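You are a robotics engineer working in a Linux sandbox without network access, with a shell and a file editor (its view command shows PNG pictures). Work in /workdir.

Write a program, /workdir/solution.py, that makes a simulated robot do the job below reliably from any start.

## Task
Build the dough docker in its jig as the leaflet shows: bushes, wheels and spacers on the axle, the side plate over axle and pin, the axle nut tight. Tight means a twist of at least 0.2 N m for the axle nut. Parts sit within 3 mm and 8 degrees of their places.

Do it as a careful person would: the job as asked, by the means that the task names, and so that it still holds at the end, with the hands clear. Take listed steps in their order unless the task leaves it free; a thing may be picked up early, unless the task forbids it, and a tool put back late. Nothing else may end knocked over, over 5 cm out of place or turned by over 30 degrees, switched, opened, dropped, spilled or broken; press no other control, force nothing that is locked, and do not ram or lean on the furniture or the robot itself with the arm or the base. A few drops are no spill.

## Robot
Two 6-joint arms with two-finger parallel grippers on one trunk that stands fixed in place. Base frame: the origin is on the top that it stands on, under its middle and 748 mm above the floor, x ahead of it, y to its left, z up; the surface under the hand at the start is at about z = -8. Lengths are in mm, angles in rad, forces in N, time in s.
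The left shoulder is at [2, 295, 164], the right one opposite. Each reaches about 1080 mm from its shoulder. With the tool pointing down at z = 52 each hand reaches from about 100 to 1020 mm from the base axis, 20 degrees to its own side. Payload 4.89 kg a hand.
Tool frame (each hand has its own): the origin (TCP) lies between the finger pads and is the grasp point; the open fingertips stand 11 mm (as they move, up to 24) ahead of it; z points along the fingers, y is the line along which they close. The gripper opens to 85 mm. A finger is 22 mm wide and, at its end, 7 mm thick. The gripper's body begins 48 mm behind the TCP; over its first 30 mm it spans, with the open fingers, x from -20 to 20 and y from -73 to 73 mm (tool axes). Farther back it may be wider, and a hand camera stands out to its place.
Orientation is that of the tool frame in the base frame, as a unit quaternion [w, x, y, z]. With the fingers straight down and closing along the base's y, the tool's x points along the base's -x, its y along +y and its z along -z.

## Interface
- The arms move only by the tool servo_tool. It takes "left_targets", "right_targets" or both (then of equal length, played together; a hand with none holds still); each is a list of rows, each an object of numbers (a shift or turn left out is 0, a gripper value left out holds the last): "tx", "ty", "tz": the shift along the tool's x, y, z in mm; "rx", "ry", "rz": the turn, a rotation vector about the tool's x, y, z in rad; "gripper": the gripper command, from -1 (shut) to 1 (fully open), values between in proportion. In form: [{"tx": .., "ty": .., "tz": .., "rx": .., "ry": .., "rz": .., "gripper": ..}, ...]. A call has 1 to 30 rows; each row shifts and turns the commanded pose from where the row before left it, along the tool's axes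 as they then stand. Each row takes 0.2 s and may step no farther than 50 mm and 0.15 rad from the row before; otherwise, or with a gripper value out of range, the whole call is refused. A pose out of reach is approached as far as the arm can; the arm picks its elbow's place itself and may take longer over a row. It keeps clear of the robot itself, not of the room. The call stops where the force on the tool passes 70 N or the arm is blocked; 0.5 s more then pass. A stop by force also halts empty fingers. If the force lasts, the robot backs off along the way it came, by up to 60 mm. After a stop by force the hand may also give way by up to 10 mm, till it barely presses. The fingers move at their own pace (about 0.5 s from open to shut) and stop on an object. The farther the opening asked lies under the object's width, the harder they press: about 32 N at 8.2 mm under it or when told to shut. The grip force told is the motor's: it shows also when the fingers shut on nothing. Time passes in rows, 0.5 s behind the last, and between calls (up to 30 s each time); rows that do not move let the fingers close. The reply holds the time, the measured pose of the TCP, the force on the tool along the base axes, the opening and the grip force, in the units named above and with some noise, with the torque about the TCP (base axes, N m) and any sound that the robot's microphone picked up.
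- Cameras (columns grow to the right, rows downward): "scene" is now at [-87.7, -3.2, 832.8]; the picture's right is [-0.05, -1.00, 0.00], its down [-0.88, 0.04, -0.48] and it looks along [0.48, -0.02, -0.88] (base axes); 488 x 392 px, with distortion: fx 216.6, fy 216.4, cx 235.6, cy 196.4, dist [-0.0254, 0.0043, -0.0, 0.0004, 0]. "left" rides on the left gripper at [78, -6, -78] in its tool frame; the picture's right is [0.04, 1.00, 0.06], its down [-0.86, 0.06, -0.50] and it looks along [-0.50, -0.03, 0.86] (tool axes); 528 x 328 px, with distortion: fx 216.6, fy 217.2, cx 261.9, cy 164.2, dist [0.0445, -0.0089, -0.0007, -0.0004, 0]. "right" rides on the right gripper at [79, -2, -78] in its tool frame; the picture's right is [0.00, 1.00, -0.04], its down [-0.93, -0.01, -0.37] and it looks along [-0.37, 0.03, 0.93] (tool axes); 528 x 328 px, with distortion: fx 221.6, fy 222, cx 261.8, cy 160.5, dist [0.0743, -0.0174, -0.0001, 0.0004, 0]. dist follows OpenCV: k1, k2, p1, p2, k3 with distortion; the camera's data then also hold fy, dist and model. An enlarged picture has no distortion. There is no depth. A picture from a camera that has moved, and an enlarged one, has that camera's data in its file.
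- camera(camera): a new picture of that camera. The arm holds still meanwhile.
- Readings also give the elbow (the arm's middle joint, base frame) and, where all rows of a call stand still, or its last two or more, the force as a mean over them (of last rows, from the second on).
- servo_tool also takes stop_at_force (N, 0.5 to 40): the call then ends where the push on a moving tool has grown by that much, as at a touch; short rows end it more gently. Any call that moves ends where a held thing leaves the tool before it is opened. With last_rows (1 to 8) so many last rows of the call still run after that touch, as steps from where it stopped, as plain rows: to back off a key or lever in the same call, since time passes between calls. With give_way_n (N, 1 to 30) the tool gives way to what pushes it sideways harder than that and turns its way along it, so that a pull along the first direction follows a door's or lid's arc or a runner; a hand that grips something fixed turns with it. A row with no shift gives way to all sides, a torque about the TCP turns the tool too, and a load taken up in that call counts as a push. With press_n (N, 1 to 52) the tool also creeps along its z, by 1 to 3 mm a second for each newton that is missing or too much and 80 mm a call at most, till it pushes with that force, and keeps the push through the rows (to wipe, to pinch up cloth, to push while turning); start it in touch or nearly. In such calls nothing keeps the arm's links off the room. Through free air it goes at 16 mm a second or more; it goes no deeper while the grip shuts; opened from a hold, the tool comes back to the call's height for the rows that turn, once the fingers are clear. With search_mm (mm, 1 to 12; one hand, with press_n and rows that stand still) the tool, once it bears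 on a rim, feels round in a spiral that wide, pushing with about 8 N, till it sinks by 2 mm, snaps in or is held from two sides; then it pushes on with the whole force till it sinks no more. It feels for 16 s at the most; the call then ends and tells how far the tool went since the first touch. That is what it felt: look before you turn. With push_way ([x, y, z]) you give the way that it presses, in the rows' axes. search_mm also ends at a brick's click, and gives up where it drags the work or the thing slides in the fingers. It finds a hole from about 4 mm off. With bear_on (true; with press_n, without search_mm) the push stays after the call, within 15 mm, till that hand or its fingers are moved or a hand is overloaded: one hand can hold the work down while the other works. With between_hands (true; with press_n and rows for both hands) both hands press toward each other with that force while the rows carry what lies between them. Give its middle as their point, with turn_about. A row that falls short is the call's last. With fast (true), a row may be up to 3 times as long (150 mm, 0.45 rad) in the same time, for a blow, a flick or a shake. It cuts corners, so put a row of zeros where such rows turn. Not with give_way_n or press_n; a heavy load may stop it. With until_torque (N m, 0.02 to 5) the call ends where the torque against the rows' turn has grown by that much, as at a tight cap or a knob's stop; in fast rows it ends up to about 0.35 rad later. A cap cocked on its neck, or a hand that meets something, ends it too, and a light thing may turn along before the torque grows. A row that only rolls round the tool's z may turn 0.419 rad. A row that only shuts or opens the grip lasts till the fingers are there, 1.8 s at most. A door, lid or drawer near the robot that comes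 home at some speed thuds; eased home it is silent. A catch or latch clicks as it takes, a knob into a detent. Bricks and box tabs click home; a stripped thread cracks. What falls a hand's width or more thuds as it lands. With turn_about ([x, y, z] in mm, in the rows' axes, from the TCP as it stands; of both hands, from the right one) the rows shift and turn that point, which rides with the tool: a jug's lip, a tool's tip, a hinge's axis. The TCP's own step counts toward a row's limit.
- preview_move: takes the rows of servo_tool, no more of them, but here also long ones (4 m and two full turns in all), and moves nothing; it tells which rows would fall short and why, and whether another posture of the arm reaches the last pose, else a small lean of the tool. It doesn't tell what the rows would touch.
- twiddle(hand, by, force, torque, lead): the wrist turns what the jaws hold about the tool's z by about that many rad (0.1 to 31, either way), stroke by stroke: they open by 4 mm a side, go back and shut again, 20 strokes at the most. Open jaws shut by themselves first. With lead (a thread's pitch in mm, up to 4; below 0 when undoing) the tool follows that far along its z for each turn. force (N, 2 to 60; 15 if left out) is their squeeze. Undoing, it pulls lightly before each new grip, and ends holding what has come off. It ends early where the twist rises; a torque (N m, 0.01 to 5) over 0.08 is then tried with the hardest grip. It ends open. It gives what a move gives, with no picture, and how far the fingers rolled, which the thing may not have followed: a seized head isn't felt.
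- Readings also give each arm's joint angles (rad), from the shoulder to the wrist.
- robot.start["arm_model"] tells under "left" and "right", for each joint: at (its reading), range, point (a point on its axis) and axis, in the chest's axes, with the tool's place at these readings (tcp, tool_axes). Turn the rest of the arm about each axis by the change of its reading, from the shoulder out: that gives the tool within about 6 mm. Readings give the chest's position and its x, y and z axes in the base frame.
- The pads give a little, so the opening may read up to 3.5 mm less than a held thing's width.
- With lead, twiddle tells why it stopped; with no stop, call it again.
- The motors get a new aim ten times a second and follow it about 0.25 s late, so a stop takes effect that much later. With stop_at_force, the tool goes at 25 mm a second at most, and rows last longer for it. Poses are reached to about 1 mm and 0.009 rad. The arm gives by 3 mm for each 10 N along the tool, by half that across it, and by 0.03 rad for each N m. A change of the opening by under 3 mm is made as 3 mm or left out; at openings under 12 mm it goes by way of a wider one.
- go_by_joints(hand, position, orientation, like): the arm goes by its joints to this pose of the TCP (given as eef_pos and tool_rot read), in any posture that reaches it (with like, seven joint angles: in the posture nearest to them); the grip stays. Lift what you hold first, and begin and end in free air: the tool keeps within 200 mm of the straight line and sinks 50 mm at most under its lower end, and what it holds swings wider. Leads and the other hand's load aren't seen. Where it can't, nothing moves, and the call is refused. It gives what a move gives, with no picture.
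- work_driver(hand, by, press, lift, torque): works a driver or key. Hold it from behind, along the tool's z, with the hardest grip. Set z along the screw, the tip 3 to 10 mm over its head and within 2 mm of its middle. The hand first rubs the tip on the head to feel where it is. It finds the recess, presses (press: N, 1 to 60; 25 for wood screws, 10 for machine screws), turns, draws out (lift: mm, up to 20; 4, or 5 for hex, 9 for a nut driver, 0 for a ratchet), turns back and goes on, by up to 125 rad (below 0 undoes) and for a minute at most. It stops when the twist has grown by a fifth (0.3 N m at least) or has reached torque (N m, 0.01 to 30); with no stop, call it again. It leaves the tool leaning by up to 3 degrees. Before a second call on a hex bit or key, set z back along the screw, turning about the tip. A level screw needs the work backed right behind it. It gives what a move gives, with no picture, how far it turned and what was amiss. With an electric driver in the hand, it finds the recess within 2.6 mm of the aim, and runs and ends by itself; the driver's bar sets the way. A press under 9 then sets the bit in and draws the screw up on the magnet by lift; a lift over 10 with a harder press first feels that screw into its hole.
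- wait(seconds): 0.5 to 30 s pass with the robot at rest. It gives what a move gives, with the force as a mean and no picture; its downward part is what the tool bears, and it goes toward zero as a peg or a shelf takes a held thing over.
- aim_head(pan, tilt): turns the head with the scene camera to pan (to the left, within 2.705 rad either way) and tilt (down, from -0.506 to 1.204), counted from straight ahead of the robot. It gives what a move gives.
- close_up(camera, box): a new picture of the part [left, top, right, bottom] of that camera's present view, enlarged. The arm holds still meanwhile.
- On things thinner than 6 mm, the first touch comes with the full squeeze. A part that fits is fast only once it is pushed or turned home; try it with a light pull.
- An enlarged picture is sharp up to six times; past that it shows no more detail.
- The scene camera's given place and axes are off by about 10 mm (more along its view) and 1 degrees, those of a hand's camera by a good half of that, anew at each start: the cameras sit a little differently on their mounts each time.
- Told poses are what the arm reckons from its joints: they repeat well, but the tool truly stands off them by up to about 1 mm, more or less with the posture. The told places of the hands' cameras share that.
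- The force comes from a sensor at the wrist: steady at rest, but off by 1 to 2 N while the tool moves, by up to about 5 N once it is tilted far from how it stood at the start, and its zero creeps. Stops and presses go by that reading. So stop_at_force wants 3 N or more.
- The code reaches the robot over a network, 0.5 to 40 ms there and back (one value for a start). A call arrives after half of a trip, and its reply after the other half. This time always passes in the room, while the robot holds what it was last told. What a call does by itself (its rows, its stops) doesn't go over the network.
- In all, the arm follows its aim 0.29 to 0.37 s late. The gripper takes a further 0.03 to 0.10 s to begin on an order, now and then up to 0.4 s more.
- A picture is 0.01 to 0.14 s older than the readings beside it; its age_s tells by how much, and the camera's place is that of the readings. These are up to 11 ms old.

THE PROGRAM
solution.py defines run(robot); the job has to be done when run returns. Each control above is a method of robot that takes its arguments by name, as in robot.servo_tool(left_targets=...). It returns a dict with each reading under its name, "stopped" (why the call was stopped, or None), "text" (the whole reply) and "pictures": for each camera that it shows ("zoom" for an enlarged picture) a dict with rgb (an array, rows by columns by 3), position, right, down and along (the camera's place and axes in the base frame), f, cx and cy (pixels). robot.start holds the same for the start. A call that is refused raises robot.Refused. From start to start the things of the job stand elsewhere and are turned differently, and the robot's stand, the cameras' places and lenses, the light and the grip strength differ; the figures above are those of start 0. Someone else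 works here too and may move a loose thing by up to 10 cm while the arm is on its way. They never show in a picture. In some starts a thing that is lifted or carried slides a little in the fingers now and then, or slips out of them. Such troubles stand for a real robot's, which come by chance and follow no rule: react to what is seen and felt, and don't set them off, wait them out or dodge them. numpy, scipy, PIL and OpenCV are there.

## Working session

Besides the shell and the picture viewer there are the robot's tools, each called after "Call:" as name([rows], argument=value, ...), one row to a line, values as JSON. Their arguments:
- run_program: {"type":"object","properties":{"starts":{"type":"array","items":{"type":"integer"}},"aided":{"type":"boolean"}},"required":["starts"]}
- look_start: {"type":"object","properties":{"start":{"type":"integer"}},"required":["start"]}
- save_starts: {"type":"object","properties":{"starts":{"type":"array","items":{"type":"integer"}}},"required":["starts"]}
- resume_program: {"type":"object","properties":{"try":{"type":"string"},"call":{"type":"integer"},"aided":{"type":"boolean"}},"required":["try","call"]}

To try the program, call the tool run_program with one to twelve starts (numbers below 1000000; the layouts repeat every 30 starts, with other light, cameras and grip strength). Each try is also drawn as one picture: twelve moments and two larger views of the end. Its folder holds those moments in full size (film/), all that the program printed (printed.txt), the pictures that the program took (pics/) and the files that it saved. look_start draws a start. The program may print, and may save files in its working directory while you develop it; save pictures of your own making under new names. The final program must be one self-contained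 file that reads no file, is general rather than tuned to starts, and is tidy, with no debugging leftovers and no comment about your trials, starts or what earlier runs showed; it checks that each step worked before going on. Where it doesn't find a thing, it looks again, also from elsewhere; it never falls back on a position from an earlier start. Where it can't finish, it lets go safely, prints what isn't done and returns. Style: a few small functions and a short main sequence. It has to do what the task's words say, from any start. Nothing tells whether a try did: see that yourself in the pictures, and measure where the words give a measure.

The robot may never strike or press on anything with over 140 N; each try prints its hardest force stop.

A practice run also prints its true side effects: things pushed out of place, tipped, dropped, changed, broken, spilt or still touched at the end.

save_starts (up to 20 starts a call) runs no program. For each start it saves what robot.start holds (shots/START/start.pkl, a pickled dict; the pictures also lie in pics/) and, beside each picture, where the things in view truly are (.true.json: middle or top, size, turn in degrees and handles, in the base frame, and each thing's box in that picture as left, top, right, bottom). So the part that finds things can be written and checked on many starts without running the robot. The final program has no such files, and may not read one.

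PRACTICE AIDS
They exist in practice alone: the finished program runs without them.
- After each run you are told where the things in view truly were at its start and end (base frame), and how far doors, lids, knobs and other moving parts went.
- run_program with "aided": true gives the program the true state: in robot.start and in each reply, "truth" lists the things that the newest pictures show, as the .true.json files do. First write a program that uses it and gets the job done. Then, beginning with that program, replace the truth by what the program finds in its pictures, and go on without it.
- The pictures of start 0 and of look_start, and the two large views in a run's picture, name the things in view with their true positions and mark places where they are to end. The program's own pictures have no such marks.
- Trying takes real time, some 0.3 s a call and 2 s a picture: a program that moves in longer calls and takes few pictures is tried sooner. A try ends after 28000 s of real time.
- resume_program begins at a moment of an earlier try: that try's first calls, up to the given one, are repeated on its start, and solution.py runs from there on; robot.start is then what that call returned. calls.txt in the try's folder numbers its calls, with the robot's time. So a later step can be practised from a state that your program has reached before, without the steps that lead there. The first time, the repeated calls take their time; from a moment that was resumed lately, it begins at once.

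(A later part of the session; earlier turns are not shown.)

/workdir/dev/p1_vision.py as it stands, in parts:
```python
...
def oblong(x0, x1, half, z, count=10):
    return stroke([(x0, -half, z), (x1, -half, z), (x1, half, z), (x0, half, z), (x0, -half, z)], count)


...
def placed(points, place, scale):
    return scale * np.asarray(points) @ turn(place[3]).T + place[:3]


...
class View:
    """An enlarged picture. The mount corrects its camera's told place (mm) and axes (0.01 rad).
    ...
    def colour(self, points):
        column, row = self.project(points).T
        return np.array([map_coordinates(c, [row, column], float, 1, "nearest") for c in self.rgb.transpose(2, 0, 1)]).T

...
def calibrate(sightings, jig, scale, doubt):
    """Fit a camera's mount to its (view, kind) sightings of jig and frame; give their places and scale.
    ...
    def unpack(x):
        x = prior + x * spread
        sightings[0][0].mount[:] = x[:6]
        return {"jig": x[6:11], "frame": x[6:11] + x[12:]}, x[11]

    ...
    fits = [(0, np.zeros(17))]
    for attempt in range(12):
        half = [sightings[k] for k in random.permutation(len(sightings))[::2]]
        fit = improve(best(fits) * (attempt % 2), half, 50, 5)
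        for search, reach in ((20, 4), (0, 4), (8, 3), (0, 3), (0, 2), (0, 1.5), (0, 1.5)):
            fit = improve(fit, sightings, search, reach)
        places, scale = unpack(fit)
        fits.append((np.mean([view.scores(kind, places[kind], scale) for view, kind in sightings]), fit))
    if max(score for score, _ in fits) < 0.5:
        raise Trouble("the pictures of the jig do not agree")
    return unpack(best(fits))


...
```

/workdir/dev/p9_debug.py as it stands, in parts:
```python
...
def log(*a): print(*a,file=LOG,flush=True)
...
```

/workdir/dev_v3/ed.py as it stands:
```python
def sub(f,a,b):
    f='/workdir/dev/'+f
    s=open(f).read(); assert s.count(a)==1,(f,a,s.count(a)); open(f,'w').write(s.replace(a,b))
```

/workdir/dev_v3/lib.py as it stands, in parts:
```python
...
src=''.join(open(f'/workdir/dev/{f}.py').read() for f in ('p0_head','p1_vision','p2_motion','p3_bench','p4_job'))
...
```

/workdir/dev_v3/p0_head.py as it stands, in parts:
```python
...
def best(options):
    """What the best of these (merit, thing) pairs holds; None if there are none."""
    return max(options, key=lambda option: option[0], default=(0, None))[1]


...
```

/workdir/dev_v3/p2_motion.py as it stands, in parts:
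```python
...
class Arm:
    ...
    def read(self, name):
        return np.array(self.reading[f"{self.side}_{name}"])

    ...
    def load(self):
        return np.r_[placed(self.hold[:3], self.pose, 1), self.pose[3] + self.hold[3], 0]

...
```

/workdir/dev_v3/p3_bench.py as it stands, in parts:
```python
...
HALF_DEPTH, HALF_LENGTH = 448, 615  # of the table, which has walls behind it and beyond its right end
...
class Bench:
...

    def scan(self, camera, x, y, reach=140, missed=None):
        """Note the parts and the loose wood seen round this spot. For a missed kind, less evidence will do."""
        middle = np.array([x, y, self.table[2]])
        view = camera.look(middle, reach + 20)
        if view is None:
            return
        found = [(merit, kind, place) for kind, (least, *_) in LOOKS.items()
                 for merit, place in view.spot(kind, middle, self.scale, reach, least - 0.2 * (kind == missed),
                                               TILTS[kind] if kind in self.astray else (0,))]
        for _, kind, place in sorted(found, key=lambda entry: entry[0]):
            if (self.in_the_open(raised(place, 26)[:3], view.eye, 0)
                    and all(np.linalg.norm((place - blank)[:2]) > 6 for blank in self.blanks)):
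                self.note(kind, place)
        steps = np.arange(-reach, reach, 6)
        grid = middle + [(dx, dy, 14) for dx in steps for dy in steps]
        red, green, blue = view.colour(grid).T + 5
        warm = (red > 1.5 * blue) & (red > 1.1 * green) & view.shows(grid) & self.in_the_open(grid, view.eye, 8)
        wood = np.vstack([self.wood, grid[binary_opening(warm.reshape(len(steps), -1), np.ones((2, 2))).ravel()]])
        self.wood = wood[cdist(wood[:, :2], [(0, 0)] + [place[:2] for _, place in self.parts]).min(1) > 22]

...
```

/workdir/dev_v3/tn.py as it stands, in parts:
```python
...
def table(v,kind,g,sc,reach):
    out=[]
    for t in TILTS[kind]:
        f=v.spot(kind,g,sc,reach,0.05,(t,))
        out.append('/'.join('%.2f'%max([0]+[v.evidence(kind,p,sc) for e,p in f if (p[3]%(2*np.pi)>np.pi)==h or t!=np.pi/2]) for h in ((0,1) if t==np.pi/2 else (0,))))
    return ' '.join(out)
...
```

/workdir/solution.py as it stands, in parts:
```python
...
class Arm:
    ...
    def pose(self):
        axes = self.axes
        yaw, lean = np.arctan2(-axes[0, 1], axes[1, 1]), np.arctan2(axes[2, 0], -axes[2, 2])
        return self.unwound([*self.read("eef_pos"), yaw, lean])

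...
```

```bash
cd /workdir/dev && cat p4_job.py; cat mk.sh; cat p9_debug.py
```

```text
# ---------------------------------------------------------------- finding things

def find_table(bench):
    """Find the table as the oblong whose rim is cooler in colour than what lies beyond; note the walls."""
    def contrast(place, band):
        rims = [placed(oblong(-HALF_DEPTH - d, HALF_DEPTH + d, HALF_LENGTH + d, 0, 40), place, 1) for d in (-band, band)]
        inside, outside = (np.log(view.colour(rim) + 5) @ [-1, 0.75, 0.25] for rim in rims)
        return np.clip(inside - outside, -0.2, 0.2).mean()

    view = bench.scene.look(bench.table[:3], 900)
    for band in (28, 12):
        places = [bench.table + band * np.array([x, y, 0, yaw / 400, 0])
                  for x, y, yaw in itertools.product(range(-5, 6), repeat=3)]
        bench.table = best((contrast(place, band), place) for place in places)
    bench.fixtures.update({"back wall": (bench.table, 1), "end wall": (bench.table - [0, 0, 0, np.pi / 2, 0], 1)})


def place_lookouts(bench):
    """Give each arm its lookouts, drawn in as far as the walls ask."""
    for arm in bench.arms.values():
        arm.lookouts = np.multiply(LOOKOUTS, [1.0, SIDE[arm.side], 1, SIDE[arm.side], 1])
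        for pose, _ in itertools.product(arm.lookouts, range(15)):
            if bench.clearance(arm, pose, 85, balls(MAST)) < 30:
                pose[:2] *= 0.98
        arm.parked = arm.body(arm.lookouts[0])


def find_jig(bench):
    view = bench.scene.look([350, 0, 0], 350)
    score, place = view.match("jig", np.array([260, 0, bench.table[2], 0, 0]), bench.scale, 240,
                              np.arange(-0.8, 0.81, 0.025), 2)[0]
    if score < 0.33:
        raise Trouble("the jig is not to be seen")
    bench.fixtures["jig"] = place, bench.scale


def find_leaflet(bench):
    view, found = bench.scene.look([[550, 0, 0], [700, 0, 250]], 380), []
    for scale, y in itertools.product(np.arange(0.86, 1.15, 0.02), range(-200, 201, 100)):
        place = np.array([620, y, bench.table[2], 0, 0])
        for reach, sway, cell in ((150, 0.5, 10), (40, 0.1, 7), (25, 0.05, 4)):
            score, place = view.match("leaflet", place, scale, reach, place[3] + np.linspace(-sway, sway, 13), cell)[0]
        found.append((score, place, scale))
    score, place, scale = max(found, key=lambda entry: entry[0])
    if score < 0.55:
        raise Trouble("the leaflet is not to be seen")
    bench.fixtures["leaflet"] = place, scale


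def over_frame(bench, yaw, lean, offset):
    """The pose, turned against the jig, that has the frame's top at this offset in the tool's axes."""
    jig = bench.fixtures["jig"][0]
    pose = np.array([0, 0, 0, jig[3] + yaw, lean])
    pose[:3] = placed([26, 0, 155], jig, bench.scale) - tool_axes(pose) @ offset
    return pose


def overlook_jig(bench, arm):
    """Correct the jig's rough place by a look from high above it."""
    jig = bench.fixtures["jig"][0]
    bench.reach(arm, over_frame(bench, bench.random.normal(0, 0.1), 0, (-10, 0, 130)))
    view = arm.camera.look_at("jig", jig, bench.scale, 50)
    place = best(view.match("jig", raised(jig, dz), bench.scale, 60, jig[3] + np.linspace(-0.06, 0.06, 7), 1.5)[0]
                 for dz in (-20, -10, 0, 10, 20))
    bench.fixtures["jig"] = raised(place, jig[2] - place[2]), bench.scale


def measure_jig(bench, arm):
    """Look at the jig from all round: that gives its place and size, and the hand camera's mount."""
    arm.camera.mount[:], sightings = 0, []
    if bench.other(arm).frame is None:
        overlook_jig(bench, arm)
    for yaw, lean, offset in ((0, 0, (40, 0, 110)), (1.3, 0, (0, 0, 60)), (1.3, 0.5, (0, 0, 60)),
                              (-1.3, -0.4, (0, 0, 60)), (-1.3, 0, (0, 0, 60)), (0, 0, (-26, 0, 50))):
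        bench.reach(arm, over_frame(bench, yaw * SIDE[arm.side] + bench.random.normal(0, 0.03), lean, offset))
        sightings += [(arm.camera.look_at(kind, *bench.fixtures["jig"], 22), kind) for kind in ("jig", "frame")]
    places, bench.scale = calibrate(sightings, *bench.fixtures["jig"], 1)
    bench.fixtures["jig"], bench.table[2] = (places["jig"], bench.scale), places["jig"][2]
    arm.frame, arm.scale = sightings[-1][0].refine("frame", places["frame"], bench.scale), bench.scale


def adjust_scene_camera(bench):
    calibrate([(bench.scene.look_at("jig", *bench.fixtures["jig"], 50), "jig")], *bench.fixtures["jig"], 0)


def from_lookouts(bench, look, *arguments):
    """Have a look, and have it again with the arms elsewhere while it fails."""
    for lookout in range(len(LOOKOUTS)):
        try:
            bench.park(lookout)
            return look(bench, *arguments)
        except Trouble as trouble:
            reason = trouble
    raise reason


def survey(bench, kind, missed=None):
    """Search the whole table anew; the hand cameras join in while no part of this kind shows."""
    bench.wood = np.empty((0, 3))
    for camera in [bench.scene] + [arm.camera for arm in bench.arms.values()]:
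        for tile in itertools.product((-290, -30, 230), range(-520, 521, 260)):
            bench.scan(camera, *(bench.table[:2] + tile), missed=missed)
        if kind in dict(bench.parts):
            bench.surveyed = True
            return
    bench.astray.add(kind)
    raise Trouble(f"no {kind} is to be seen")


def search(bench, kind):
    """See to it that a part of this kind is noted; in the end, doubtful places will do."""
    if not bench.surveyed or kind not in dict(bench.parts):
        try:
            from_lookouts(bench, survey, kind)
        except Trouble:
            bench.blanks = []
            from_lookouts(bench, survey, kind, kind)


def get_bearings(bench):
    find_table(bench)
    place_lookouts(bench)
    for look in (find_leaflet, find_jig):
        from_lookouts(bench, look)
    for arm in bench.arms.values():
        from_lookouts(bench, measure_jig, arm)
    for look in (adjust_scene_camera, find_leaflet):
        from_lookouts(bench, look)


def sightings(arm, kind, guess, reach, least, *ways):
    """(merit, place) wherever the hand camera shows such a part near the guess."""
    view = arm.camera.look_at(kind, guess, arm.scale, reach + 6)
    return view.spot(kind, guess, arm.scale, reach, least, *ways) if view else []


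def sight(arm, kind, guess, reach):
    """The place of a level part that is expected near the guess, or None."""
    return best(sightings(arm, kind, guess, reach, 0.33, [tilt for tilt in TILTS[kind] if tilt % np.pi == 0]))


def locate(bench, arm, kind, guess):
    """The place of a loose part, or None. One that may have fallen onto something is looked at from two sides."""
    guess = raised(guess, arm.frame[2] - guess[2])
    if kind not in bench.astray:
        return best(sightings(arm, kind, guess, 25, 0.5, TILTS[kind]))
    asides = [np.r_[placed([20, y, 10], arm.pose, 1), arm.pose[3:]] for y in (-55, 55)]
    looks, slopes = [], []
    for pose in (arm.pose, best((bench.clearance(arm, p, arm.gap, bench.other(arm).parked), p) for p in asides)):
        bench.go(arm, pose)
        looks.append(sightings(arm, kind, guess, 25, 0.35, TILTS[kind], (0, 10, 20)))
        slopes.append(np.r_[arm.camera.slope(guess), 1, 0, 0])
    found, parallax = looks[0] + looks[1], slopes[0] - slopes[1]
    for (merit, first), (more, second) in itertools.product(*looks):
        apart = change(kind, first, second + (first[2] - second[2]) * slopes[1])
        rise = apart @ parallax / (parallax @ parallax)
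        rise = rise if first[2] + rise > guess[2] + 3 else guess[2] - first[2]
        misfit = np.linalg.norm((apart - rise * parallax) * [1, 1, 0, 10, 40])
        found.append((merit + more - 0.04 * misfit, first + rise * slopes[0]))
    return best(entry for entry in found if entry[0] > 0.8)


# ---------------------------------------------------------------- taking and setting down

WIDTH = {"bush": 18.2, "spacer": 23.7, "wheel": 53, "nut": 25.7, "plate": 26.2}
LEANS = (-0.55, -0.3, 0, 0.3, 0.6, 1.02)

# A grasp is fit if the part can be mounted as it is held. Any other one serves to lay the part
# elsewhere, with the hand at the lean that rights it best, and leaves it with the tilt `rest`.
Grasp = namedtuple("Grasp", "arm place pose width opening fit laying rest")


def pinch(point, yaw, lean, gap):
    """The pose that has the fingers' lowest corners at the point's height, on both sides of it."""
    pose = np.r_[raised(point, 11 * np.sin(abs(lean)))[:3], yaw, lean]
    pose[:3] -= tool_axes(pose)[:, 2] * fingertip(gap) + turn(yaw)[:, 0] * 8 * lean
    return pose


def grasps(arm, kind, place):
    """All the ways in which this hand might take the part. A tilted one can't be righted by a grasp across it."""
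    tilt, long = place[4], kind == "plate"
    waist = arm.scale * (WAIST[kind] * np.cos(tilt) + tilting(kind, tilt)[1][2])
    length = 2 * RADIUS[kind] * abs(np.cos(tilt)) + HEIGHT[kind] * np.sin(tilt)
    steps = range(0, 20, 5 if long or 0 < tilt < np.pi else 2 if kind == "wheel" else 1)
    for step, lean, play, shift in itertools.product(steps, LEANS, (14, 7), (0, -20, 20) if long else (0,)):
        across = steps.step == 5 and step % 2
        width = arm.scale * (length if across else WIDTH[kind])
        point = placed([0 if across else shift, 0, max(waist - shift * tilt - 6, 1.2)], place, 1)
        pose = arm.unwound(pinch(point, place[3] + step * np.pi / 10, lean, width))
        flat = 0.25 + wrap(lean + (tilt if step else -tilt) - 0.25, 2 * np.pi if kind == "nut" else np.pi)
        laying = lean if across else np.clip(flat, min(LEANS), max(LEANS))
        fit = not (lean or tilt or shift or across)
        yield Grasp(arm, place, pose, width, min(width + play, 85), fit, laying, abs(flat - laying))


def choose(bench, kind):
    """The grasp with the most room and the least bother; one like those already tried counts less."""
    def merit(grasp, clutter):
        arm, place, pose, width, opening, fit, _, rest = grasp
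        room = bench.ease(arm, pose, opening, clutter)
        bother = 1.5 * (not fit) + 3 * rest + abs(pose[4]) + 0.1 * abs(pose[3]) - SIDE[arm.side] * pose[1] / 1000
        bother += sum(bench.random.uniform(0, 2) + (old.arm is arm) * (1 + np.cos(pose[3] - old.pose[3])) / 2
                      for old in bench.tried if np.linalg.norm((place - old.place)[:2]) < 20)
        return min(room, 3) + min(room, 20) / 20 + (opening - width) / 10 - bother

    parts = [(place, bench.clutter(place)) for name, place in bench.parts if name == kind]
    return best((merit(grasp, clutter), grasp) for place, clutter in parts for arm in bench.arms.values()
                for grasp in grasps(arm, kind, place))


def approach(bench, kind):
    """Bring an open hand over a part of this kind; give the grasp as a close look corrects it."""
    for allowed in (6, 8, 12):
        grasp = choose(bench, kind)
        arm, known = grasp.arm, grasp.place
        bench.tried.append(grasp)
        bench.reach(arm, raised(grasp.pose, HOVER))
        arm.grip(grasp.opening)
        bench.forget(known)
        place = locate(bench, arm, kind, known)
        if place is None:
            bench.blanks.append(known)
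            break
        bench.note(kind, place)
        shift = change(kind, known, place)
        if np.linalg.norm(shift * [1, 1, 1, 40, 40]) < allowed:
            return grasp._replace(place=place, pose=grasp.pose + shift)
        bench.tried.pop()
    bench.scan(arm.camera, *known[:2])
    raise Trouble(f"the {kind} is not where it was seen")


def take(bench, kind, grasp):
    """Feel down to the part and shut the fingers on it."""
    arm, place, pose = grasp[:3]
    bench.go(arm, raised(pose, HOVER - 10))
    if arm.feel(raised(pose, 5), 6) or arm.feel(raised(pose, -4 if kind == "plate" else 0), 4, 1):
        arm.move(raised(arm.pose, 2))
    if arm.pose[2] > pose[2] + 16:
        raise Trouble(f"something is in the way at the {kind}")
    arm.grip(0)
    bench.forget(place)
    if abs(arm.gap - grasp.width) > (3 if grasp.fit else 10):
        arm.grip(grasp.opening)
        raise Trouble(f"the fingers missed the {kind}")
    arm.holds, arm.hold = kind, np.r_[(place - arm.pose)[:3] @ turn(pose[3]) * [1, 0, 1], place[3] - pose[3]]


def free_spot(bench, grasp):
    """The (place, pose) at which the grasped part is best laid on the table, to be easy to take again."""
    arm, clutter, options = grasp.arm, bench.clutter(), []
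    for x, y in itertools.product(range(200, 500, 30), range(-330, 331, 30)):
        ball = np.array([[x, y, arm.frame[2], RADIUS[arm.holds]]])
        free = min(bench.room(ball)[0] - 30, gap_between(ball, clutter), np.hypot(x, abs(y) - abs(arm.base[1])) - 300)
        for yaw in (arm.pose[3], 0, -1.5, 1.5) if free > 5 else ():
            poses = [pinch(ball[0], yaw, lean, arm.gap) for lean in (grasp.laying, grasp.pose[4], 0)]
            room = min(15, *(bench.ease(arm, pose, arm.gap + 12, clutter) for pose in poses))
            merit = min(free, 40) + 3 * room - np.linalg.norm((poses[0] - arm.pose) * [1, 1, 0, 50, 0]) / 20
            options.append((merit, (np.r_[ball[0, :3], yaw + arm.hold[3], 0], poses[0])))
    return best(options)


def lay_down(bench, arm):
    """Lay the held part on a free spot of the table."""
    bench.rise(arm)
    place, pose = free_spot(bench, bench.tried[-1])
    bench.reach(arm, raised(pose, HOVER))
    if not arm.feel(raised(pose, 10), 5):
        arm.feel(raised(pose, -4), 4, 1)
    bench.note(arm.holds, place)
    arm.let_go()
    arm.move(raised(pose, HOVER))


# ---------------------------------------------------------------- building

STEPS = ["bush"] + ["wheel", "spacer"] * 4 + ["wheel", "bush", "plate", "nut"]
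FIRST_SEAT, SHOULDER, AXLE_TIP = 21.3, 151.8, 167.5
STAGGER, PALM, PITCH, TORQUE = np.pi / 20, 42, 1.0, 0.35
ATTEMPTS = 36


def seat(arm, step):
    """Where this step's part belongs, as this hand sees the frame. The wheels' pins are staggered."""
    kind = STEPS[step]
    stacked = FIRST_SEAT + sum(HEIGHT[under] for under in STEPS[:step])
    foot = {"plate": (26, 0, SHOULDER), "nut": (0, 0, SHOULDER + HEIGHT["plate"])}.get(kind, (0, 0, stacked))
    stagger = (STAGGER if step % 4 == 3 else -STAGGER) if kind == "wheel" else 0
    return np.r_[placed(foot, arm.frame, arm.scale), arm.frame[3] + stagger, 0]


def headroom(arm, place):
    """How far the axle's tip stands above this place."""
    return arm.frame[2] + arm.scale * AXLE_TIP - place[2]


def height_on_axle(bench, arm, step):
    """How far above its seat this step's part shows on the axle: 0 if it is home, None if it isn't there."""
    kind, goal = STEPS[step], seat(arm, step)
    for yaw in (0, 0.7, -0.7):
        try:
            bench.reach(arm, over_frame(bench, yaw, -0.25, (-30, 0, 65)))
        except Trouble:
            continue
        for height in (0, headroom(arm, goal) - 4):
            place, slope = sight(arm, kind, raised(goal, height), 10), arm.camera.slope(raised(goal, height))
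            if place is not None:
                offset = (goal - place)[:2]
                rise = offset @ slope / (slope @ slope) if height else 0
                if np.linalg.norm(offset - rise * slope) < 3:
                    return height + rise
    return None


def line_up(bench, arm, goal):
    """Bring the held part over the axle and look how it sits; give the pose that puts it at the goal."""
    kind, pose = arm.holds, np.r_[goal[:2], goal[2] - arm.hold[2], goal[3], 0]
    bench.reach(arm, raised(pose, headroom(arm, goal) + 25))
    place = sight(arm, kind, arm.load, 12)
    if place is None or place[4] or np.linalg.norm((place - arm.load)[:2]) > 1.8 + 0.2 * len(bench.tried):
        raise Trouble(f"the {kind} has slid in the fingers")
    twist = change(kind, place, goal)[3]
    pose[:2], pose[3] = (goal[:3] + turn(twist) @ (arm.pose[:3] - place[:3]))[:2], arm.pose[3] + twist
    arm.move(raised(pose, headroom(arm, goal) + 6))
    return pose


def take_on_axle(bench, arm, step, height):
    """Grip a part where it is caught on the axle; give the pose that puts it in its seat."""
    kind = STEPS[step]
    grasp = next(grasp for grasp in grasps(arm, kind, raised(seat(arm, step), height)) if grasp.fit)
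    bench.tried.append(grasp)
    arm.grip(grasp.opening)
    take(bench, kind, grasp)
    return raised(grasp.pose, -height)


def lower(arm, pose, enough):
    """Feel the held part down toward the pose, till it is no more than this much above it."""
    aim, first = pose[:2], raised(pose, max(enough - 6, -2))
    for attempt in range(6):
        arm.feel(np.r_[aim, min(first[2], arm.pose[2]), first[3:]], 9, 1.5)
        if arm.pose[2] < pose[2] + enough:
            return
        if attempt > 1:
            arm.search()
        aim = arm.pose[:2]
    raise Trouble(f"the {arm.holds} does not go on")


def tighten(bench, arm):
    """Run the nut down till it is tight; one that has jammed before is eased off first."""
    arm.holds = None
    if bench.tight:
        bench.tight = False
        arm.call("twiddle", hand=arm.side, by=-6, lead=-PITCH)
    for _ in range(6):
        stop = arm.call("twiddle", hand=arm.side, by=20, lead=PITCH, torque=TORQUE)
        bench.tight = "torque asked" in (stop or "")
        if bench.tight:
            return


def push_home(bench, arm, step, pose):
    """Put the held part down the axle toward the pose and let go of it."""
    kind, above = STEPS[step], headroom(arm, seat(arm, step))
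    lower(arm, pose, above - {"nut": 1.5, "plate": 11}.get(kind, 20))
    if kind == "nut":
        tighten(bench, arm)
    else:
        arm.feel(raised(pose, max(-2, above + arm.hold[2] - PALM)), 6)
    arm.let_go()
    arm.move(raised(arm.pose, pose[2] + above + 25 - arm.pose[2]))


def advance(bench, step, height):
    """Do what this step's part needs next: to be laid down, pushed on from this height on the axle, or fetched."""
    if bench.loaded_arm():
        return lay_down(bench, bench.loaded_arm())
    if height is not None:
        arm = bench.arm_at_axle()
        return push_home(bench, arm, step, take_on_axle(bench, arm, step, height))
    grasp = approach(bench, STEPS[step])
    take(bench, STEPS[step], grasp)
    if grasp.fit:
        push_home(bench, grasp.arm, step, line_up(bench, grasp.arm, seat(grasp.arm, step)))


def build(bench, step):
    """Do one step of the leaflet, anew as long as its part doesn't show in its seat."""
    kind, height, bench.tried = STEPS[step], None, []
    for _ in range(ATTEMPTS):
        if height is None and not bench.loaded_arm():
            search(bench, kind)
        try:
            advance(bench, step, height)
        except Trouble as trouble:
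            print(f"step {step + 1}: {trouble}")
            if not bench.loaded_arm():
                bench.surveyed = False
                bench.astray.add(kind)
        arm = bench.arm_at_axle()
        height = height_on_axle(bench, arm, step) if arm and not arm.holds else None
        if height == 0 and (bench.tight or kind != "nut"):
            return
    raise Trouble(f"the {kind} could not be fitted")


def run(robot):
    bench, done = Bench(robot), 0
    try:
        get_bearings(bench)
        for step in range(len(STEPS)):
            build(bench, step)
            done += 1
    except (Trouble, robot.Refused) as trouble:
        print(f"Stopped: {trouble}. Not fitted: {', '.join(STEPS[done:])}.")
    try:
        if bench.loaded_arm():
            lay_down(bench, bench.loaded_arm())
        bench.park()
    except (Trouble, robot.Refused) as trouble:
        print(f"The hands are not parked: {trouble}.")
#!/bin/bash
cd /workdir/dev; cat p0_head.py p1_vision.py p2_motion.py p3_bench.py p4_job.py "$@" > ../solution.py; python3 -m py_compile ../solution.py && wc -l ../solution.py


# ======== debugging (not in the final)
import pickle,time
np.set_printoptions(precision=1,suppress=True,linewidth=170)
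LOG=open('log.txt','w'); SIGHTS=[]; PICS=[]
def log(*a): print(*a,file=LOG,flush=True)
def fmt(x):
    if isinstance(x,np.ndarray): return '['+' '.join(('%.1f' if i<3 else '%.2f')%v for i,v in enumerate(x))+']' if x.ndim==1 else str(x.shape)
    if isinstance(x,(tuple,list)): return '('+','.join(fmt(v) for v in x if not isinstance(v,Bench))+')'
    if isinstance(x,Arm): return x.side
    if isinstance(x,Camera): return x.name
    if isinstance(x,float): return '%.1f'%x
    return str(x)
def traced(f):
    def g(*a,**k):
        log('>',f.__name__,fmt(a)); t=time.process_time()
        try: r=f(*a,**k)
        except Exception as e: log('! ',f.__name__,repr(e)); raise
        log('<',f.__name__,fmt(r),'cpu %.1f'%(time.process_time()-t)); return r
    g.__name__=f.__name__
    return g
for _n in 'find_jig find_leaflet measure_jig adjust_scene_camera locate approach take free_spot height_on_axle take_on_axle line_up lower tighten build'.split(): globals()[_n]=traced(globals()[_n])
_survey=survey
def survey(b,kind,*a):
    t=time.process_time()
    try: _survey(b,kind,*a)
    finally: log('SURVEY',kind,len(b.parts),fmt(sorted(b.parts,key=lambda p:p[0]!=kind)),'wood',len(b.wood),'cpu %.0f'%(time.process_time()-t))
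_sightings=sightings
def sightings(arm,kind,guess,*a):
    n=len(PICS); f=_sightings(arm,kind,guess,*a); r=best(f)
    if len(PICS)>n:
        v=View(PICS[-1],arm.camera.mount,kind=="nut")
        SIGHTS.append(dict(n=n,call=PICS[-1]['call'],side=arm.side,kind=kind,guess=guess,found=r,mount=arm.camera.mount.copy(),scale=arm.scale,pose=arm.pose,holds=arm.holds,args=a))
        T=[(t['centre'],t['tilt']) for t in PICS[-1]['truth'] or [] if kind in t['name'] and np.linalg.norm(t['centre']-raised(guess,7)[:3])<(35 if guess[2]<5 else 12)]
        log('  SIGHT',PICS[-1]['call'],kind,fmt(guess),'->',None if r is None else fmt(np.r_[r[:3]-guess[:3],r[3:]])+' ev %.2f'%v.evidence(kind,r,arm.scale),T or '')
    return f
_init=Bench.__init__; BENCH=[]
def _i(s,r): _init(s,r); BENCH.append(s)
Bench.__init__=_i
class Spy:
    def __init__(s,r): s.r=r; s.start=r.start; s.Refused=r.Refused; s.n=0
    def __getattr__(s,k):
        def f(**a):
            r=getattr(s.r,k)(**a); s.n+=1
            if k=='close_up': PICS.append(dict(r['pictures']['zoom'],call=s.n,cam=a['camera'],truth=r.get('truth')))
            elif k=='preview_move':
                if 'fall short' in r['text']: log('   preview',r['text'][:200].replace('\n',' '))
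            elif k!='camera':
                h=a.get('hand') or ('left' if 'left_targets' in a else 'right')
                extra=[l for l in r['text'].split('\n') if l and not l.startswith(('left_','right_','t:','chest','head','stopped','left joints','right joints'))]
                log('   %d %s %s t%.0f'%(s.n,k[:5],h[0],r['t']),len(a.get(h+'_targets',[])),{x:y for x,y in a.items() if 'targets' not in x} or '',r[h+'_eef_pos'],'F',r[h+'_ft_force'],'gap',r[h+'_finger_gap'],r[h+'_grasp_force'],(r['stopped'] or '').replace('; the commanded pose now lies on the row\'s line, as far along as the tool got',''),extra or '')
            return r
        return f
_run=run
def run(robot):
    t=time.time(); spy=Spy(robot)
    try:
        _run(spy)
        if 'EXTRA' in globals(): EXTRA(BENCH[0])
    finally:
        b=BENCH[0]
        log('FIX',fmt(b.table),{k:(fmt(p),round(s,3)) for k,(p,s) in b.fixtures.items()},[(fmt(a.frame),a.scale,fmt(a.camera.mount)) for a in b.arms.values()])
        pickle.dump(dict(pics=PICS,sights=SIGHTS,fix=b.fixtures,table=b.table,scene=b.scene.mount,arms={s:(a.frame,a.scale,a.camera.mount) for s,a in b.arms.items()}),open('dbg.pkl','wb'))
        print('real %.0f s, %d calls, %d pics'%(time.time()-t,spy.n,len(PICS)))
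```

```bash
cd /workdir/dev && cat calset.py caltest.py lib.py ed.py lg2.sh; ls ..; ls ../runs 2>/dev/null | tail -30; nproc
```

```text
exec(open('/workdir/dev/tv.py').read())
S=[]
for f in sorted(glob.glob('/workdir/runs/01[23]*/dbg.pkl')+glob.glob('/workdir/runs/02[1-9]*/dbg.pkl')):
    d=pickle.load(open(f,'rb'))
    if not d['sights'] or any(a[0] is None for a in d['arms'].values()): continue
    first=d['sights'][0]['call']
    for side in SIDE:
        P=[{k:x for k,x in p.items() if k!='truth'} for p in d['pics'] if p['cam']==side and p['call']<first][(side=='left'):][:12]
        if len(P)==12 and P[1]['call']==P[0]['call']+1: S.append(dict(name=f.split('/')[-2][1:].replace('start','')+side[0],P=P,frame=np.r_[d['arms']['left'][0][:4],0],scale=d['arms']['left'][1]))
pickle.dump(S,open('/workdir/dev/calset.pkl','wb')); print(len(S))
import os; os.environ['OMP_NUM_THREADS']='1'
exec(open('/workdir/dev/tv.py').read())
cv2.setNumThreads(1)
from multiprocessing import Pool
S=pickle.load(open('/workdir/dev/calset.pkl','rb'))
exec(src[src.index('def calibrate'):src.index('class Camera')].replace("return unpack(best(fits))","return *unpack(best(fits)),np.array([f[0] for f in fits[1:]])").replace('< 0.5:','< 0:'))
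def work(i):
    s=S[i]; m=np.zeros(6); t=time.time(); r=np.random.default_rng(i); L=s['name'][-1]=='l'
    V=[(View(p,m),('jig','frame')[i%2]) for i,p in enumerate(s['P'])]
    pl,sc,F=calibrate(V,s['frame']+L*r.normal(0,[6,6,4,.015,0]),.97 if L else s['scale'],1)
    return '%-7s %s %.3f best %.2f hits %2d first %.2f minview %.2f mz %.0f %.0fs'%(s['name'],(pl['frame']-s['frame'])[:3].round(1),sc-s['scale'],F.max(),(F>F.max()-.01).sum(),F[0],min(v.scores(k,pl[k],sc).mean() for v,k in V),m[2],time.time()-t)
with Pool(2) as P: print('\n'.join(P.map(work,range(len(S)),1)))
import sys,glob,pickle,time,os
src=''.join(open(f'/workdir/dev/{f}.py').read() for f in ('p0_head','p1_vision','p2_motion','p3_bench','p4_job'))
exec(compile(src,'sol','exec'))
np.set_printoptions(precision=2,suppress=True,linewidth=170)
from PIL import Image,ImageDraw
def load5():
    D={}
    for f in sorted(glob.glob('/workdir/runs/00[78]*/d5.pkl')):
        D[int(f.split('start')[1].split('/')[0])]=pickle.load(open(f,'rb'))
    return dict(sorted(D.items()))
def sheet(ims,cols=3,scale=1,out='/tmp/m.png',labels=None):
    ims=[Image.fromarray(np.uint8(i)) for i in ims]
    W=max(i.width for i in ims);H=max(i.height for i in ims)
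    m=Image.new('RGB',(W*cols,H*((len(ims)+cols-1)//cols))); d=ImageDraw.Draw(m)
    for i,im in enumerate(ims):
        m.paste(im,((i%cols)*W,(i//cols)*H))
        if labels: d.text(((i%cols)*W+3,(i//cols)*H+3),str(labels[i]),fill=(255,255,0))
    if scale!=1: m=m.resize((int(m.width*scale),int(m.height*scale)),Image.LANCZOS)
    m.save(out)
def draw(im,v,kind,place,scale,col=(0,255,0)):
    for s in v.project(placed(edges(kind,place,scale,v.eye),place,scale)):
        if np.abs(s).max()<5000: cv2.line(im,tuple(np.int32(s[0]*16)),tuple(np.int32(s[1]*16)),col,1,cv2.LINE_AA,4)
import types
def fake_bench(start):
    return Bench(types.SimpleNamespace(start=start))
def setpose(arm,pose):
    arm.reading={arm.side+'_eef_pos':np.array(pose[:3],float),arm.side+'_tool_rot':np.roll(Rotation.from_matrix(tool_axes(pose)).as_quat(),1),arm.side+'_finger_gap':85,arm.side+'_grasp_force':0}
def sub(f,a,b):
    f='/workdir/dev/'+f
    s=open(f).read(); assert s.count(a)==1,(f,a,s.count(a)); open(f,'w').write(s.replace(a,b))
#!/bin/bash
# very compact: only decisions, sights and stops
grep -v "^> \|^< \(take None\|lower\|build\|tighten\)\|^FIX" $1/log.txt | awk '!/^ +[0-9]+ servo/ || /stopped|blocked/' | sed -e 's/ servo / /; s/{.stop_at_force.: \([0-9]*\)}/f\1/; s/the force on the tool changed by as much as was asked/touch/; s/ (\(left\|right\) hand)//; s/ F \[[^]]*\]//; s/(the readings are from after the stop)//; s/ cpu.*//; s/stopped in row//; s/\.0\([],]\)/\1/g' | cut -c1-${2:-170}
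__pycache__
dev
dev_v1
dev_v2
dev_v3
pics
runs
shots
solution.py
start0
009_start0
010_start0
011_start8
012_start0
012_start1
012_start2
012_start3
012_start4
012_start5
013_start2
013_start6
014_start1
015_start1
016_start1
017_start1
018_start3
019_start4
020_start4
021_start32
021_start36
021_start37
021_start39
021_start40
021_start41
022_start0
022_start3
022_start35
022_start38
022_start39
022_start64
2
```

```bash
cd /workdir/dev && cat tv.py | head -30; cat > scenetest.py <<'EOF'
import os; os.environ['OMP_NUM_THREADS']='1'
exec(open('/workdir/dev/tv.py').read())
import re
cv2.setNumThreads(1)
exec(src[src.index('def calibrate'):src.index('class Camera')].replace("return unpack(best(fits))","return *unpack(best(fits)),np.array([f[0] for f in fits[1:]])").replace('< 0.5:','< 0:'))
for f in sorted(glob.glob('/workdir/runs/01[23]*/dbg.pkl')+glob.glob('/workdir/runs/02[1-9]*/dbg.pkl')):
    d=pickle.load(open(f,'rb'))
    if not d['sights']: continue
    first=d['sights'][0]['call']
    P=[p for p in d['pics'] if p['call']<first]
    # first scene picture after the 12th right picture
    idx=[i for i,p in enumerate(P) if p['cam']=='right']
    if len(idx)<12: continue
    S=[p for p in P[idx[11]:] if p['cam']=='scene']
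    if not S: continue
    m=np.zeros(6); t=time.time()
    jig,sc=d['fix']['jig']; jig=np.r_[jig[:4],0]
    pl,sc,F=calibrate([(View(S[0],m),'jig')],jig,sc,0)
    print(f.split('/')[-2],'best %.2f'%F.max(),F[:3],m,d['scene'],'%.0fs'%(time.time()-t))
EOF
python3 scenetest.py
```

```text
exec(open('/workdir/dev/lib.py').read())
def views(d):
    for p in d['pics']:
        yield p,(d['scene'] if p['cam']=='scene' else d['arms'][p['cam']][2])
class Lite(View):
    def __init__(self,picture,mount):
        self.rgb, self.mount, self.picture = picture["rgb"], mount, picture
        self.axes = np.array([picture["right"], picture["down"], picture["along"]])
        self.focal, self.middle = picture["f"], np.array([picture["cx"], picture["cy"]])
def crop(v,pt,mm=45,n=160,im=None):
    c=v.project(np.array(pt[:3],float)); r=mm*v.focal/np.linalg.norm(pt[:3]-v.eye)
    M=np.float32([[n/2/r,0,n/2-c[0]*n/2/r],[0,n/2/r,n/2-c[1]*n/2/r]])
    return cv2.warpAffine(v.rgb if im is None else im,M,(n,n),flags=cv2.INTER_CUBIC)
012_start1 best 0.79 [0.79 0.79 0.79] [-1.53 -0.97  4.41  0.51  0.24  1.2 ] [-1.55 -0.96  4.4   0.51  0.24  1.2 ] 2s
012_start3 best 0.77 [0.77 0.77 0.77] [-3.58  1.84  9.91  1.87  0.22 -0.74] [-3.58  1.87  9.88  1.87  0.22 -0.74] 2s
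012_start4 best 0.81 [0.81 0.81 0.81] [ 3.11 -6.08 15.55 -0.13 -1.34 -0.8 ] [ 3.12 -6.11 15.61 -0.12 -1.34 -0.81] 2s
013_start2 best 0.81 [0.81 0.81 0.81] [ 1.73  4.43 -1.84  1.16  0.16  1.78] [ 1.7   4.41 -1.88  1.17  0.15  1.78] 2s
013_start6 best 0.76 [0.76 0.76 0.76] [ 0.09 -4.93 16.29 -0.47  1.32  0.17] [ 0.06 -4.94 16.19 -0.47  1.32  0.16] 2s
021_start32 best 0.79 [0.79 0.78 0.79] [ -3.08   0.47 -13.01  -0.09   0.8    0.41] [ -3.06  -0.18 -12.57  -0.02   0.8    0.4 ] 2s
021_start36 best 0.70 [0.7 0.7 0.7] [ 0.65 -7.26 -5.34 -1.17  0.32  0.16] [ 0.61 -7.15 -5.33 -1.18  0.31  0.14] 2s
021_start37 best 0.81 [0.81 0.81 0.81] [ 0.11 -3.16 13.52  0.69 -0.85 -0.01] [ 0.09 -3.21 13.53  0.7  -0.85 -0.01] 1s
021_start39 best 0.80 [0.8 0.8 0.8] [-2.68  0.09 -1.47  0.43  0.61 -0.16] [-2.7   0.1  -1.46  0.43  0.61 -0.16] 1s
021_start40 best 0.83 [0.83 0.83 0.83] [ -4.47 -12.71  14.81  -0.96   1.61   0.18] [ -4.51 -12.82  14.76  -0.95   1.6    0.18] 1s
021_start41 best 0.82 [0.82 0.82 0.82] [-2.37 -3.49 17.04  0.26  0.04 -1.19] [-2.4  -3.47 17.13  0.26  0.04 -1.18] 1s
022_start0 best 0.83 [0.83 0.82 0.83] [-1.54  1.8  -3.74 -0.4   0.15 -0.22] [-1.27  1.59 -3.39 -0.37  0.17 -0.24] 1s
022_start3 best 0.77 [0.77 0.77 0.77] [-2.48  1.96 11.41  1.82  0.36  0.02] [-2.56  2.   11.35  1.81  0.35  0.03] 1s
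022_start35 best 0.88 [0.88 0.88 0.88] [-2.21 -8.    8.36 -0.46  2.48  2.22] [-2.22 -7.99  8.35 -0.46  2.48  2.22] 1s
022_start38 best 0.79 [0.79 0.79 0.79] [-4.38 -0.57  3.59  0.45  0.65 -0.14] [-4.42 -0.61  3.52  0.46  0.64 -0.13] 1s
022_start39 best 0.80 [0.8 0.8 0.8] [-2.71  1.69 -2.47  0.29  0.6  -0.26] [-2.75  1.66 -2.45  0.3   0.59 -0.27] 1s
022_start64 best 0.81 [0.81 0.81 0.81] [-0.89 -2.21 15.99  0.88  0.33 -0.34] [-0.91 -2.21 15.95  0.88  0.33 -0.34] 2s
```

```bash
cd /workdir/dev && cp -r /workdir/dev /workdir/dev_v4 2>/dev/null; python3 - <<'EOF'
exec(open('ed.py').read())
sub('p1_vision.py','if max(score for score, _ in fits) < 0.5:','if max(score for score, _ in fits) < 0.54:')
sub('p4_job.py','''        if arm.pose[2] < pose[2] + enough:
            return
        if attempt > 1:''','''        if np.linalg.norm((arm.pose - pose)[:2]) > 5:
            break
        if arm.pose[2] < pose[2] + enough:
            return
        if attempt > 1:''')
sub('p4_job.py','''        rims = [placed(oblong(-HALF_DEPTH - d, HALF_DEPTH + d, HALF_LENGTH + d, 0, 40), place, 1) for d in (-band, band)]
        inside, outside = (np.log(view.colour(rim) + 5) @ [-1, 0.75, 0.25] for rim in rims)''','''        rims = [oblong(-HALF_DEPTH - d, HALF_DEPTH + d, HALF_LENGTH + d, 0, 40) for d in (-band, band)]
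        inside, outside = (np.log(view.colour(placed(rim, place, 1)) + 5) @ [-1, 0.75, 0.25] for rim in rims)''')
sub('p3_bench.py','''    def scan(self, camera, x, y, reach=140, missed=None):''','''    def scan(self, camera, x, y, missed=None):''')
sub('p3_bench.py','''        middle = np.array([x, y, self.table[2]])
''','''        middle, reach = np.array([x, y, self.table[2]]), 140
''')
EOF
./mk.sh; awk 'length>120{print FILENAME": "FNR": "length}' ../solution.py; python3 -m pyflakes ../solution.py 2>&1 | head; ./mk.sh p9_debug.py
```

```text
1149 ../solution.py
python3.13: No module named pyflakes
1214 ../solution.py
```

Call:
run_program(starts=[64,61,66,70,31,33])

```text
start 64: the program ran to its end; ended at 1114 s after 530 calls; force stops 0; side effects: none; picture: runs/023_start64/film.png
truly, at the start (base frame, mm): pin wheel middle [173.0, 48.0, 5.0], turned 61.0 degrees; spacer ring middle [328.0, 33.0, 3.0], turned 10.0 degrees; pin wheel middle [474.0, 31.0, 5.0], turned 172.0 degrees; spacer ring middle [512.0, -335.0, 3.0], turned 38.0 degrees; pin wheel middle [250.0, 220.0, 5.0], turned -139.0 degrees; spacer ring middle [437.0, -230.0, 3.0], turned -74.0 degrees; pin wheel middle [499.0, 152.0, 5.0], turned 171.0 degrees; spacer ring middle [289.0, -165.0, 3.0], turned 114.0 degrees; pin wheel middle [396.0, 176.0, 5.0], turned 135.0 degrees; side plate middle [189.0, 84.0, 0.0], turned 165.0 degrees; axle nut middle [204.0, -120.0, 5.0], turned -37.0 degrees; leaflet middle [664.0, 10.0, 139.0], turned -101.0 degrees; docker frame middle [371.0, -47.0, 87.0], turned -102.0 degrees
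truly, at the end (base frame, mm): end bush middle [287.0, -30.0, 140.0], turned 82.0 degrees; pin wheel middle [287.0, -31.0, 128.0], turned -20.0 degrees; pin wheel middle [287.0, -30.0, 104.0], turned 177.0 degrees; spacer ring middle [287.0, -31.0, 93.0], turned 24.0 degrees; pin wheel middle [287.0, -31.0, 35.0], turned -170.0 degrees; spacer ring middle [287.0, -31.0, 46.0], turned -70.0 degrees; pin wheel middle [287.0, -31.0, 81.0], turned 160.0 degrees; pin wheel middle [287.0, -31.0, 58.0], turned 142.0 degrees; side plate middle [312.0, -35.0, 149.0], turned 168.0 degrees; axle nut middle [288.0, -31.0, 158.0], turned -6.0 degrees
step 3: the spacer has slid in the fingers
step 8: the fingers missed the wheel
step 11: the bush slipped out of the fingers
real 1750 s, 530 calls, 165 pics

start 61: the program ran to its end; ended at 886 s after 471 calls; force stops 0; side effects: none; picture: runs/023_start61/film.png
truly, at the start (base frame, mm): pin wheel middle [383.0, 175.0, 5.0], turned -147.0 degrees; spacer ring middle [201.0, -41.0, 3.0], turned -176.0 degrees; pin wheel middle [249.0, -151.0, 5.0], turned 42.0 degrees; spacer ring middle [459.0, -432.0, 3.0], turned -49.0 degrees; pin wheel middle [95.0, 165.0, 5.0], turned 80.0 degrees; spacer ring middle [352.0, -157.0, 3.0], turned -138.0 degrees; pin wheel middle [243.0, 337.0, 5.0], turned -177.0 degrees; spacer ring middle [216.0, 21.0, 3.0], turned -57.0 degrees; pin wheel middle [321.0, 53.0, 5.0], turned -175.0 degrees; end bush middle [383.0, -432.0, 3.0], turned -23.0 degrees; side plate middle [281.0, -391.0, 0.0], turned 36.0 degrees; axle nut middle [233.0, -293.0, 5.0], turned 6.0 degrees; docker frame middle [363.0, -62.0, 86.0], turned -86.0 degrees; leaflet middle [636.0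, 2.0, 141.0], turned -77.0 degrees; wooden rest middle [452.0, -226.0, 5.0], turned -55.0 degrees
truly, at the end (base frame, mm): end bush middle [279.0, -67.0, 138.0], turned 136.0 degrees; pin wheel middle [279.0, -67.0, 34.0], turned -152.0 degrees; pin wheel middle [279.0, -67.0, 80.0], turned 104.0 degrees; spacer ring middle [280.0, -67.0, 46.0], turned -41.0 degrees; pin wheel middle [279.0, -67.0, 126.0], turned 68.0 degrees; spacer ring middle [280.0, -67.0, 69.0], turned 176.0 degrees; pin wheel middle [279.0, -67.0, 103.0], turned -166.0 degrees; spacer ring middle [280.0, -67.0, 91.0], turned -52.0 degrees; pin wheel middle [280.0, -67.0, 57.0], turned -166.0 degrees; end bush middle [280.0, -67.0, 23.0], turned -27.0 degrees; side plate middle [305.0, -66.0, 147.0], turned 4.0 degrees; axle nut middle [280.0, -67.0, 156.0], turned 3.0 degrees; wooden rest middle [452.0, -226.0, 5.0], turned -55.0 degrees
step 6: the wheel does not go on
real 1430 s, 471 calls, 104 pics

start 66: the program ran to its end; ended at 916 s after 502 calls; force stops 0; side effects: none; picture: runs/023_start66/film.png
truly, at the start (base frame, mm): pin wheel middle [72.0, 193.0, -1.0], turned 173.0 degrees; pin wheel middle [212.0, -224.0, -1.0], turned -65.0 degrees; spacer ring middle [170.0, -96.0, -3.0], turned -78.0 degrees; spacer ring middle [161.0, 171.0, -3.0], turned 116.0 degrees; pin wheel middle [359.0, 341.0, -1.0], turned 84.0 degrees; pin wheel middle [342.0, -207.0, -1.0], turned 173.0 degrees; side plate middle [404.0, 212.0, -6.0], turned -112.0 degrees; axle nut middle [211.0, 223.0, -1.0], turned -163.0 degrees; leaflet middle [603.0, -43.0, 118.0], turned -95.0 degrees; docker frame middle [351.0, 81.0, 78.0], turned -104.0 degrees; wooden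 rest middle [335.0, -70.0, -1.0], turned -68.0 degrees
truly, at the end (base frame, mm): pin wheel middle [272.0, 101.0, 73.0], turned 157.0 degrees; pin wheel middle [272.0, 101.0, 95.0], turned -77.0 degrees; pin wheel middle [272.0, 101.0, 118.0], turned -168.0 degrees; pin wheel middle [272.0, 101.0, 28.0], turned 51.0 degrees; pin wheel middle [272.0, 101.0, 50.0], turned 176.0 degrees; end bush middle [272.0, 101.0, 129.0], turned 147.0 degrees; side plate middle [295.0, 95.0, 138.0], turned 166.0 degrees; axle nut middle [272.0, 101.0, 147.0], turned 155.0 degrees
real 1423 s, 502 calls, 128 pics

start 70: the program ran to its end; ended at 847 s after 457 calls; force stops 0; side effects: none; picture: runs/023_start70/film.png
truly, at the start (base frame, mm): end bush middle [494.0, -19.0, 4.0], turned -88.0 degrees; pin wheel middle [201.0, -159.0, 6.0], turned -31.0 degrees; spacer ring middle [240.0, 180.0, 4.0], turned -39.0 degrees; pin wheel middle [298.0, -81.0, 6.0], turned -172.0 degrees; spacer ring middle [389.0, -16.0, 4.0], turned -5.0 degrees; pin wheel middle [423.0, 232.0, 6.0], turned 41.0 degrees; spacer ring middle [383.0, -315.0, 4.0], turned -149.0 degrees; pin wheel middle [167.0, 193.0, 6.0], turned 131.0 degrees; end bush middle [358.0, -49.0, 4.0], turned -125.0 degrees; side plate middle [244.0, -108.0, 2.0], turned 124.0 degrees; axle nut middle [301.0, -178.0, 7.0], turned 30.0 degrees; leaflet middle [617.0, 187.0, 124.0], turned -73.0 degrees; wooden rest middle [437.0, -129.0, 7.0], turned -109.0 degrees; docker frame middle [355.0, 65.0, 86.0], turned -81.0 degrees
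truly, at the end (base frame, mm): end bush middle [275.0, 52.0, 24.0], turned -56.0 degrees; pin wheel middle [274.0, 52.0, 58.0], turned -17.0 degrees; pin wheel middle [274.0, 53.0, 80.0], turned -180.0 degrees; pin wheel middle [274.0, 52.0, 125.0], turned -36.0 degrees; pin wheel middle [274.0, 52.0, 35.0], turned 33.0 degrees; pin wheel middle [274.0, 52.0, 103.0], turned 162.0 degrees; end bush middle [274.0, 52.0, 136.0], turned -116.0 degrees; side plate middle [298.0, 56.0, 145.0], turned -171.0 degrees; axle nut middle [275.0, 52.0, 155.0], turned 34.0 degrees; leaflet middle [617.0, 187.0, 124.0], turned -73.0 degrees
real 1392 s, 457 calls, 125 pics

start 31: the program ran to its end; ended at 916 s after 472 calls; force stops 0; side effects: none; picture: runs/023_start31/film.png
truly, at the start (base frame, mm): pin wheel middle [383.0, 175.0, 5.0], turned -147.0 degrees; spacer ring middle [201.0, -41.0, 3.0], turned -176.0 degrees; pin wheel middle [249.0, -151.0, 5.0], turned 42.0 degrees; spacer ring middle [459.0, -432.0, 3.0], turned -49.0 degrees; pin wheel middle [95.0, 165.0, 5.0], turned 80.0 degrees; spacer ring middle [352.0, -157.0, 3.0], turned -138.0 degrees; pin wheel middle [243.0, 337.0, 5.0], turned -177.0 degrees; spacer ring middle [216.0, 21.0, 3.0], turned -57.0 degrees; pin wheel middle [321.0, 53.0, 5.0], turned -175.0 degrees; end bush middle [383.0, -432.0, 3.0], turned -23.0 degrees; side plate middle [281.0, -391.0, 0.0], turned 36.0 degrees; axle nut middle [233.0, -293.0, 5.0], turned 6.0 degrees; docker frame middle [363.0, -62.0, 86.0], turned -86.0 degrees; leaflet middle [636.0, 2.0, 141.0], turned -77.0 degrees; wooden rest middle [452.0, -226.0, 5.0], turned -55.0 degrees
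truly, at the end (base frame, mm): end bush middle [280.0, -67.0, 138.0], turned 132.0 degrees; pin wheel middle [280.0, -66.0, 34.0], turned -150.0 degrees; spacer ring middle [280.0, -67.0, 114.0], turned 148.0 degrees; pin wheel middle [280.0, -67.0, 80.0], turned 97.0 degrees; spacer ring middle [280.0, -66.0, 46.0], turned -11.0 degrees; pin wheel middle [280.0, -67.0, 126.0], turned 64.0 degrees; spacer ring middle [280.0, -67.0, 69.0], turned 173.0 degrees; pin wheel middle [280.0, -67.0, 103.0], turned -170.0 degrees; spacer ring middle [280.0, -66.0, 91.0], turned -57.0 degrees; pin wheel middle [280.0, -67.0, 57.0], turned -168.0 degrees; end bush middle [280.0, -66.0, 23.0], turned -27.0 degrees; side plate middle [305.0, -66.0, 147.0], turned 3.0 degrees; axle nut middle [280.0, -67.0, 156.0], turned 3.0 degrees; wooden rest middle [452.0, -226.0, 5.0], turned -55.0 degrees
step 3: the fingers missed the spacer
real 1454 s, 472 calls, 107 pics

start 33: the program ran to its end; ended at 825 s after 428 calls; force stops 0; side effects: none; picture: runs/023_start33/film.png
truly, at the start (base frame, mm): end bush middle [514.0, -293.0, 0.0], turned 47.0 degrees; pin wheel middle [347.0, 101.0, 2.0], turned -38.0 degrees; spacer ring middle [281.0, -128.0, 0.0], turned 85.0 degrees; pin wheel middle [393.0, 36.0, 2.0], turned -112.0 degrees; spacer ring middle [313.0, -230.0, 0.0], turned 95.0 degrees; pin wheel middle [224.0, 118.0, 2.0], turned 7.0 degrees; spacer ring middle [495.0, -168.0, 0.0], turned 103.0 degrees; pin wheel middle [460.0, 142.0, 2.0], turned -126.0 degrees; spacer ring middle [313.0, -170.0, 0.0], turned 171.0 degrees; pin wheel middle [263.0, 258.0, 2.0], turned -126.0 degrees; side plate middle [370.0, -407.0, -2.0], turned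 162.0 degrees; axle nut middle [205.0, -136.0, 3.0], turned 159.0 degrees; docker frame middle [355.0, -61.0, 86.0], turned -89.0 degrees; leaflet middle [643.0, -6.0, 125.0], turned -85.0 degrees
truly, at the end (base frame, mm): end bush middle [269.0, -63.0, 21.0], turned 58.0 degrees; pin wheel middle [269.0, -64.0, 80.0], turned -7.0 degrees; pin wheel middle [269.0, -64.0, 103.0], turned 11.0 degrees; spacer ring middle [269.0, -63.0, 68.0], turned 64.0 degrees; pin wheel middle [269.0, -63.0, 56.0], turned 11.0 degrees; spacer ring middle [268.0, -63.0, 44.0], turned 114.0 degrees; pin wheel middle [269.0, -64.0, 33.0], turned -114.0 degrees; spacer ring middle [269.0, -64.0, 91.0], turned -172.0 degrees; pin wheel middle [269.0, -63.0, 127.0], turned 101.0 degrees; end bush middle [269.0, -63.0, 138.0], turned -85.0 degrees; side plate middle [294.0, -63.0, 148.0], turned 1.0 degrees; axle nut middle [269.0, -63.0, 157.0], turned 121.0 degrees; wooden rest middle [420.0, -206.0, 3.0], turned -76.0 degrees
step 12: the fingers missed the plate
real 1259 s, 428 calls, 102 pics
```

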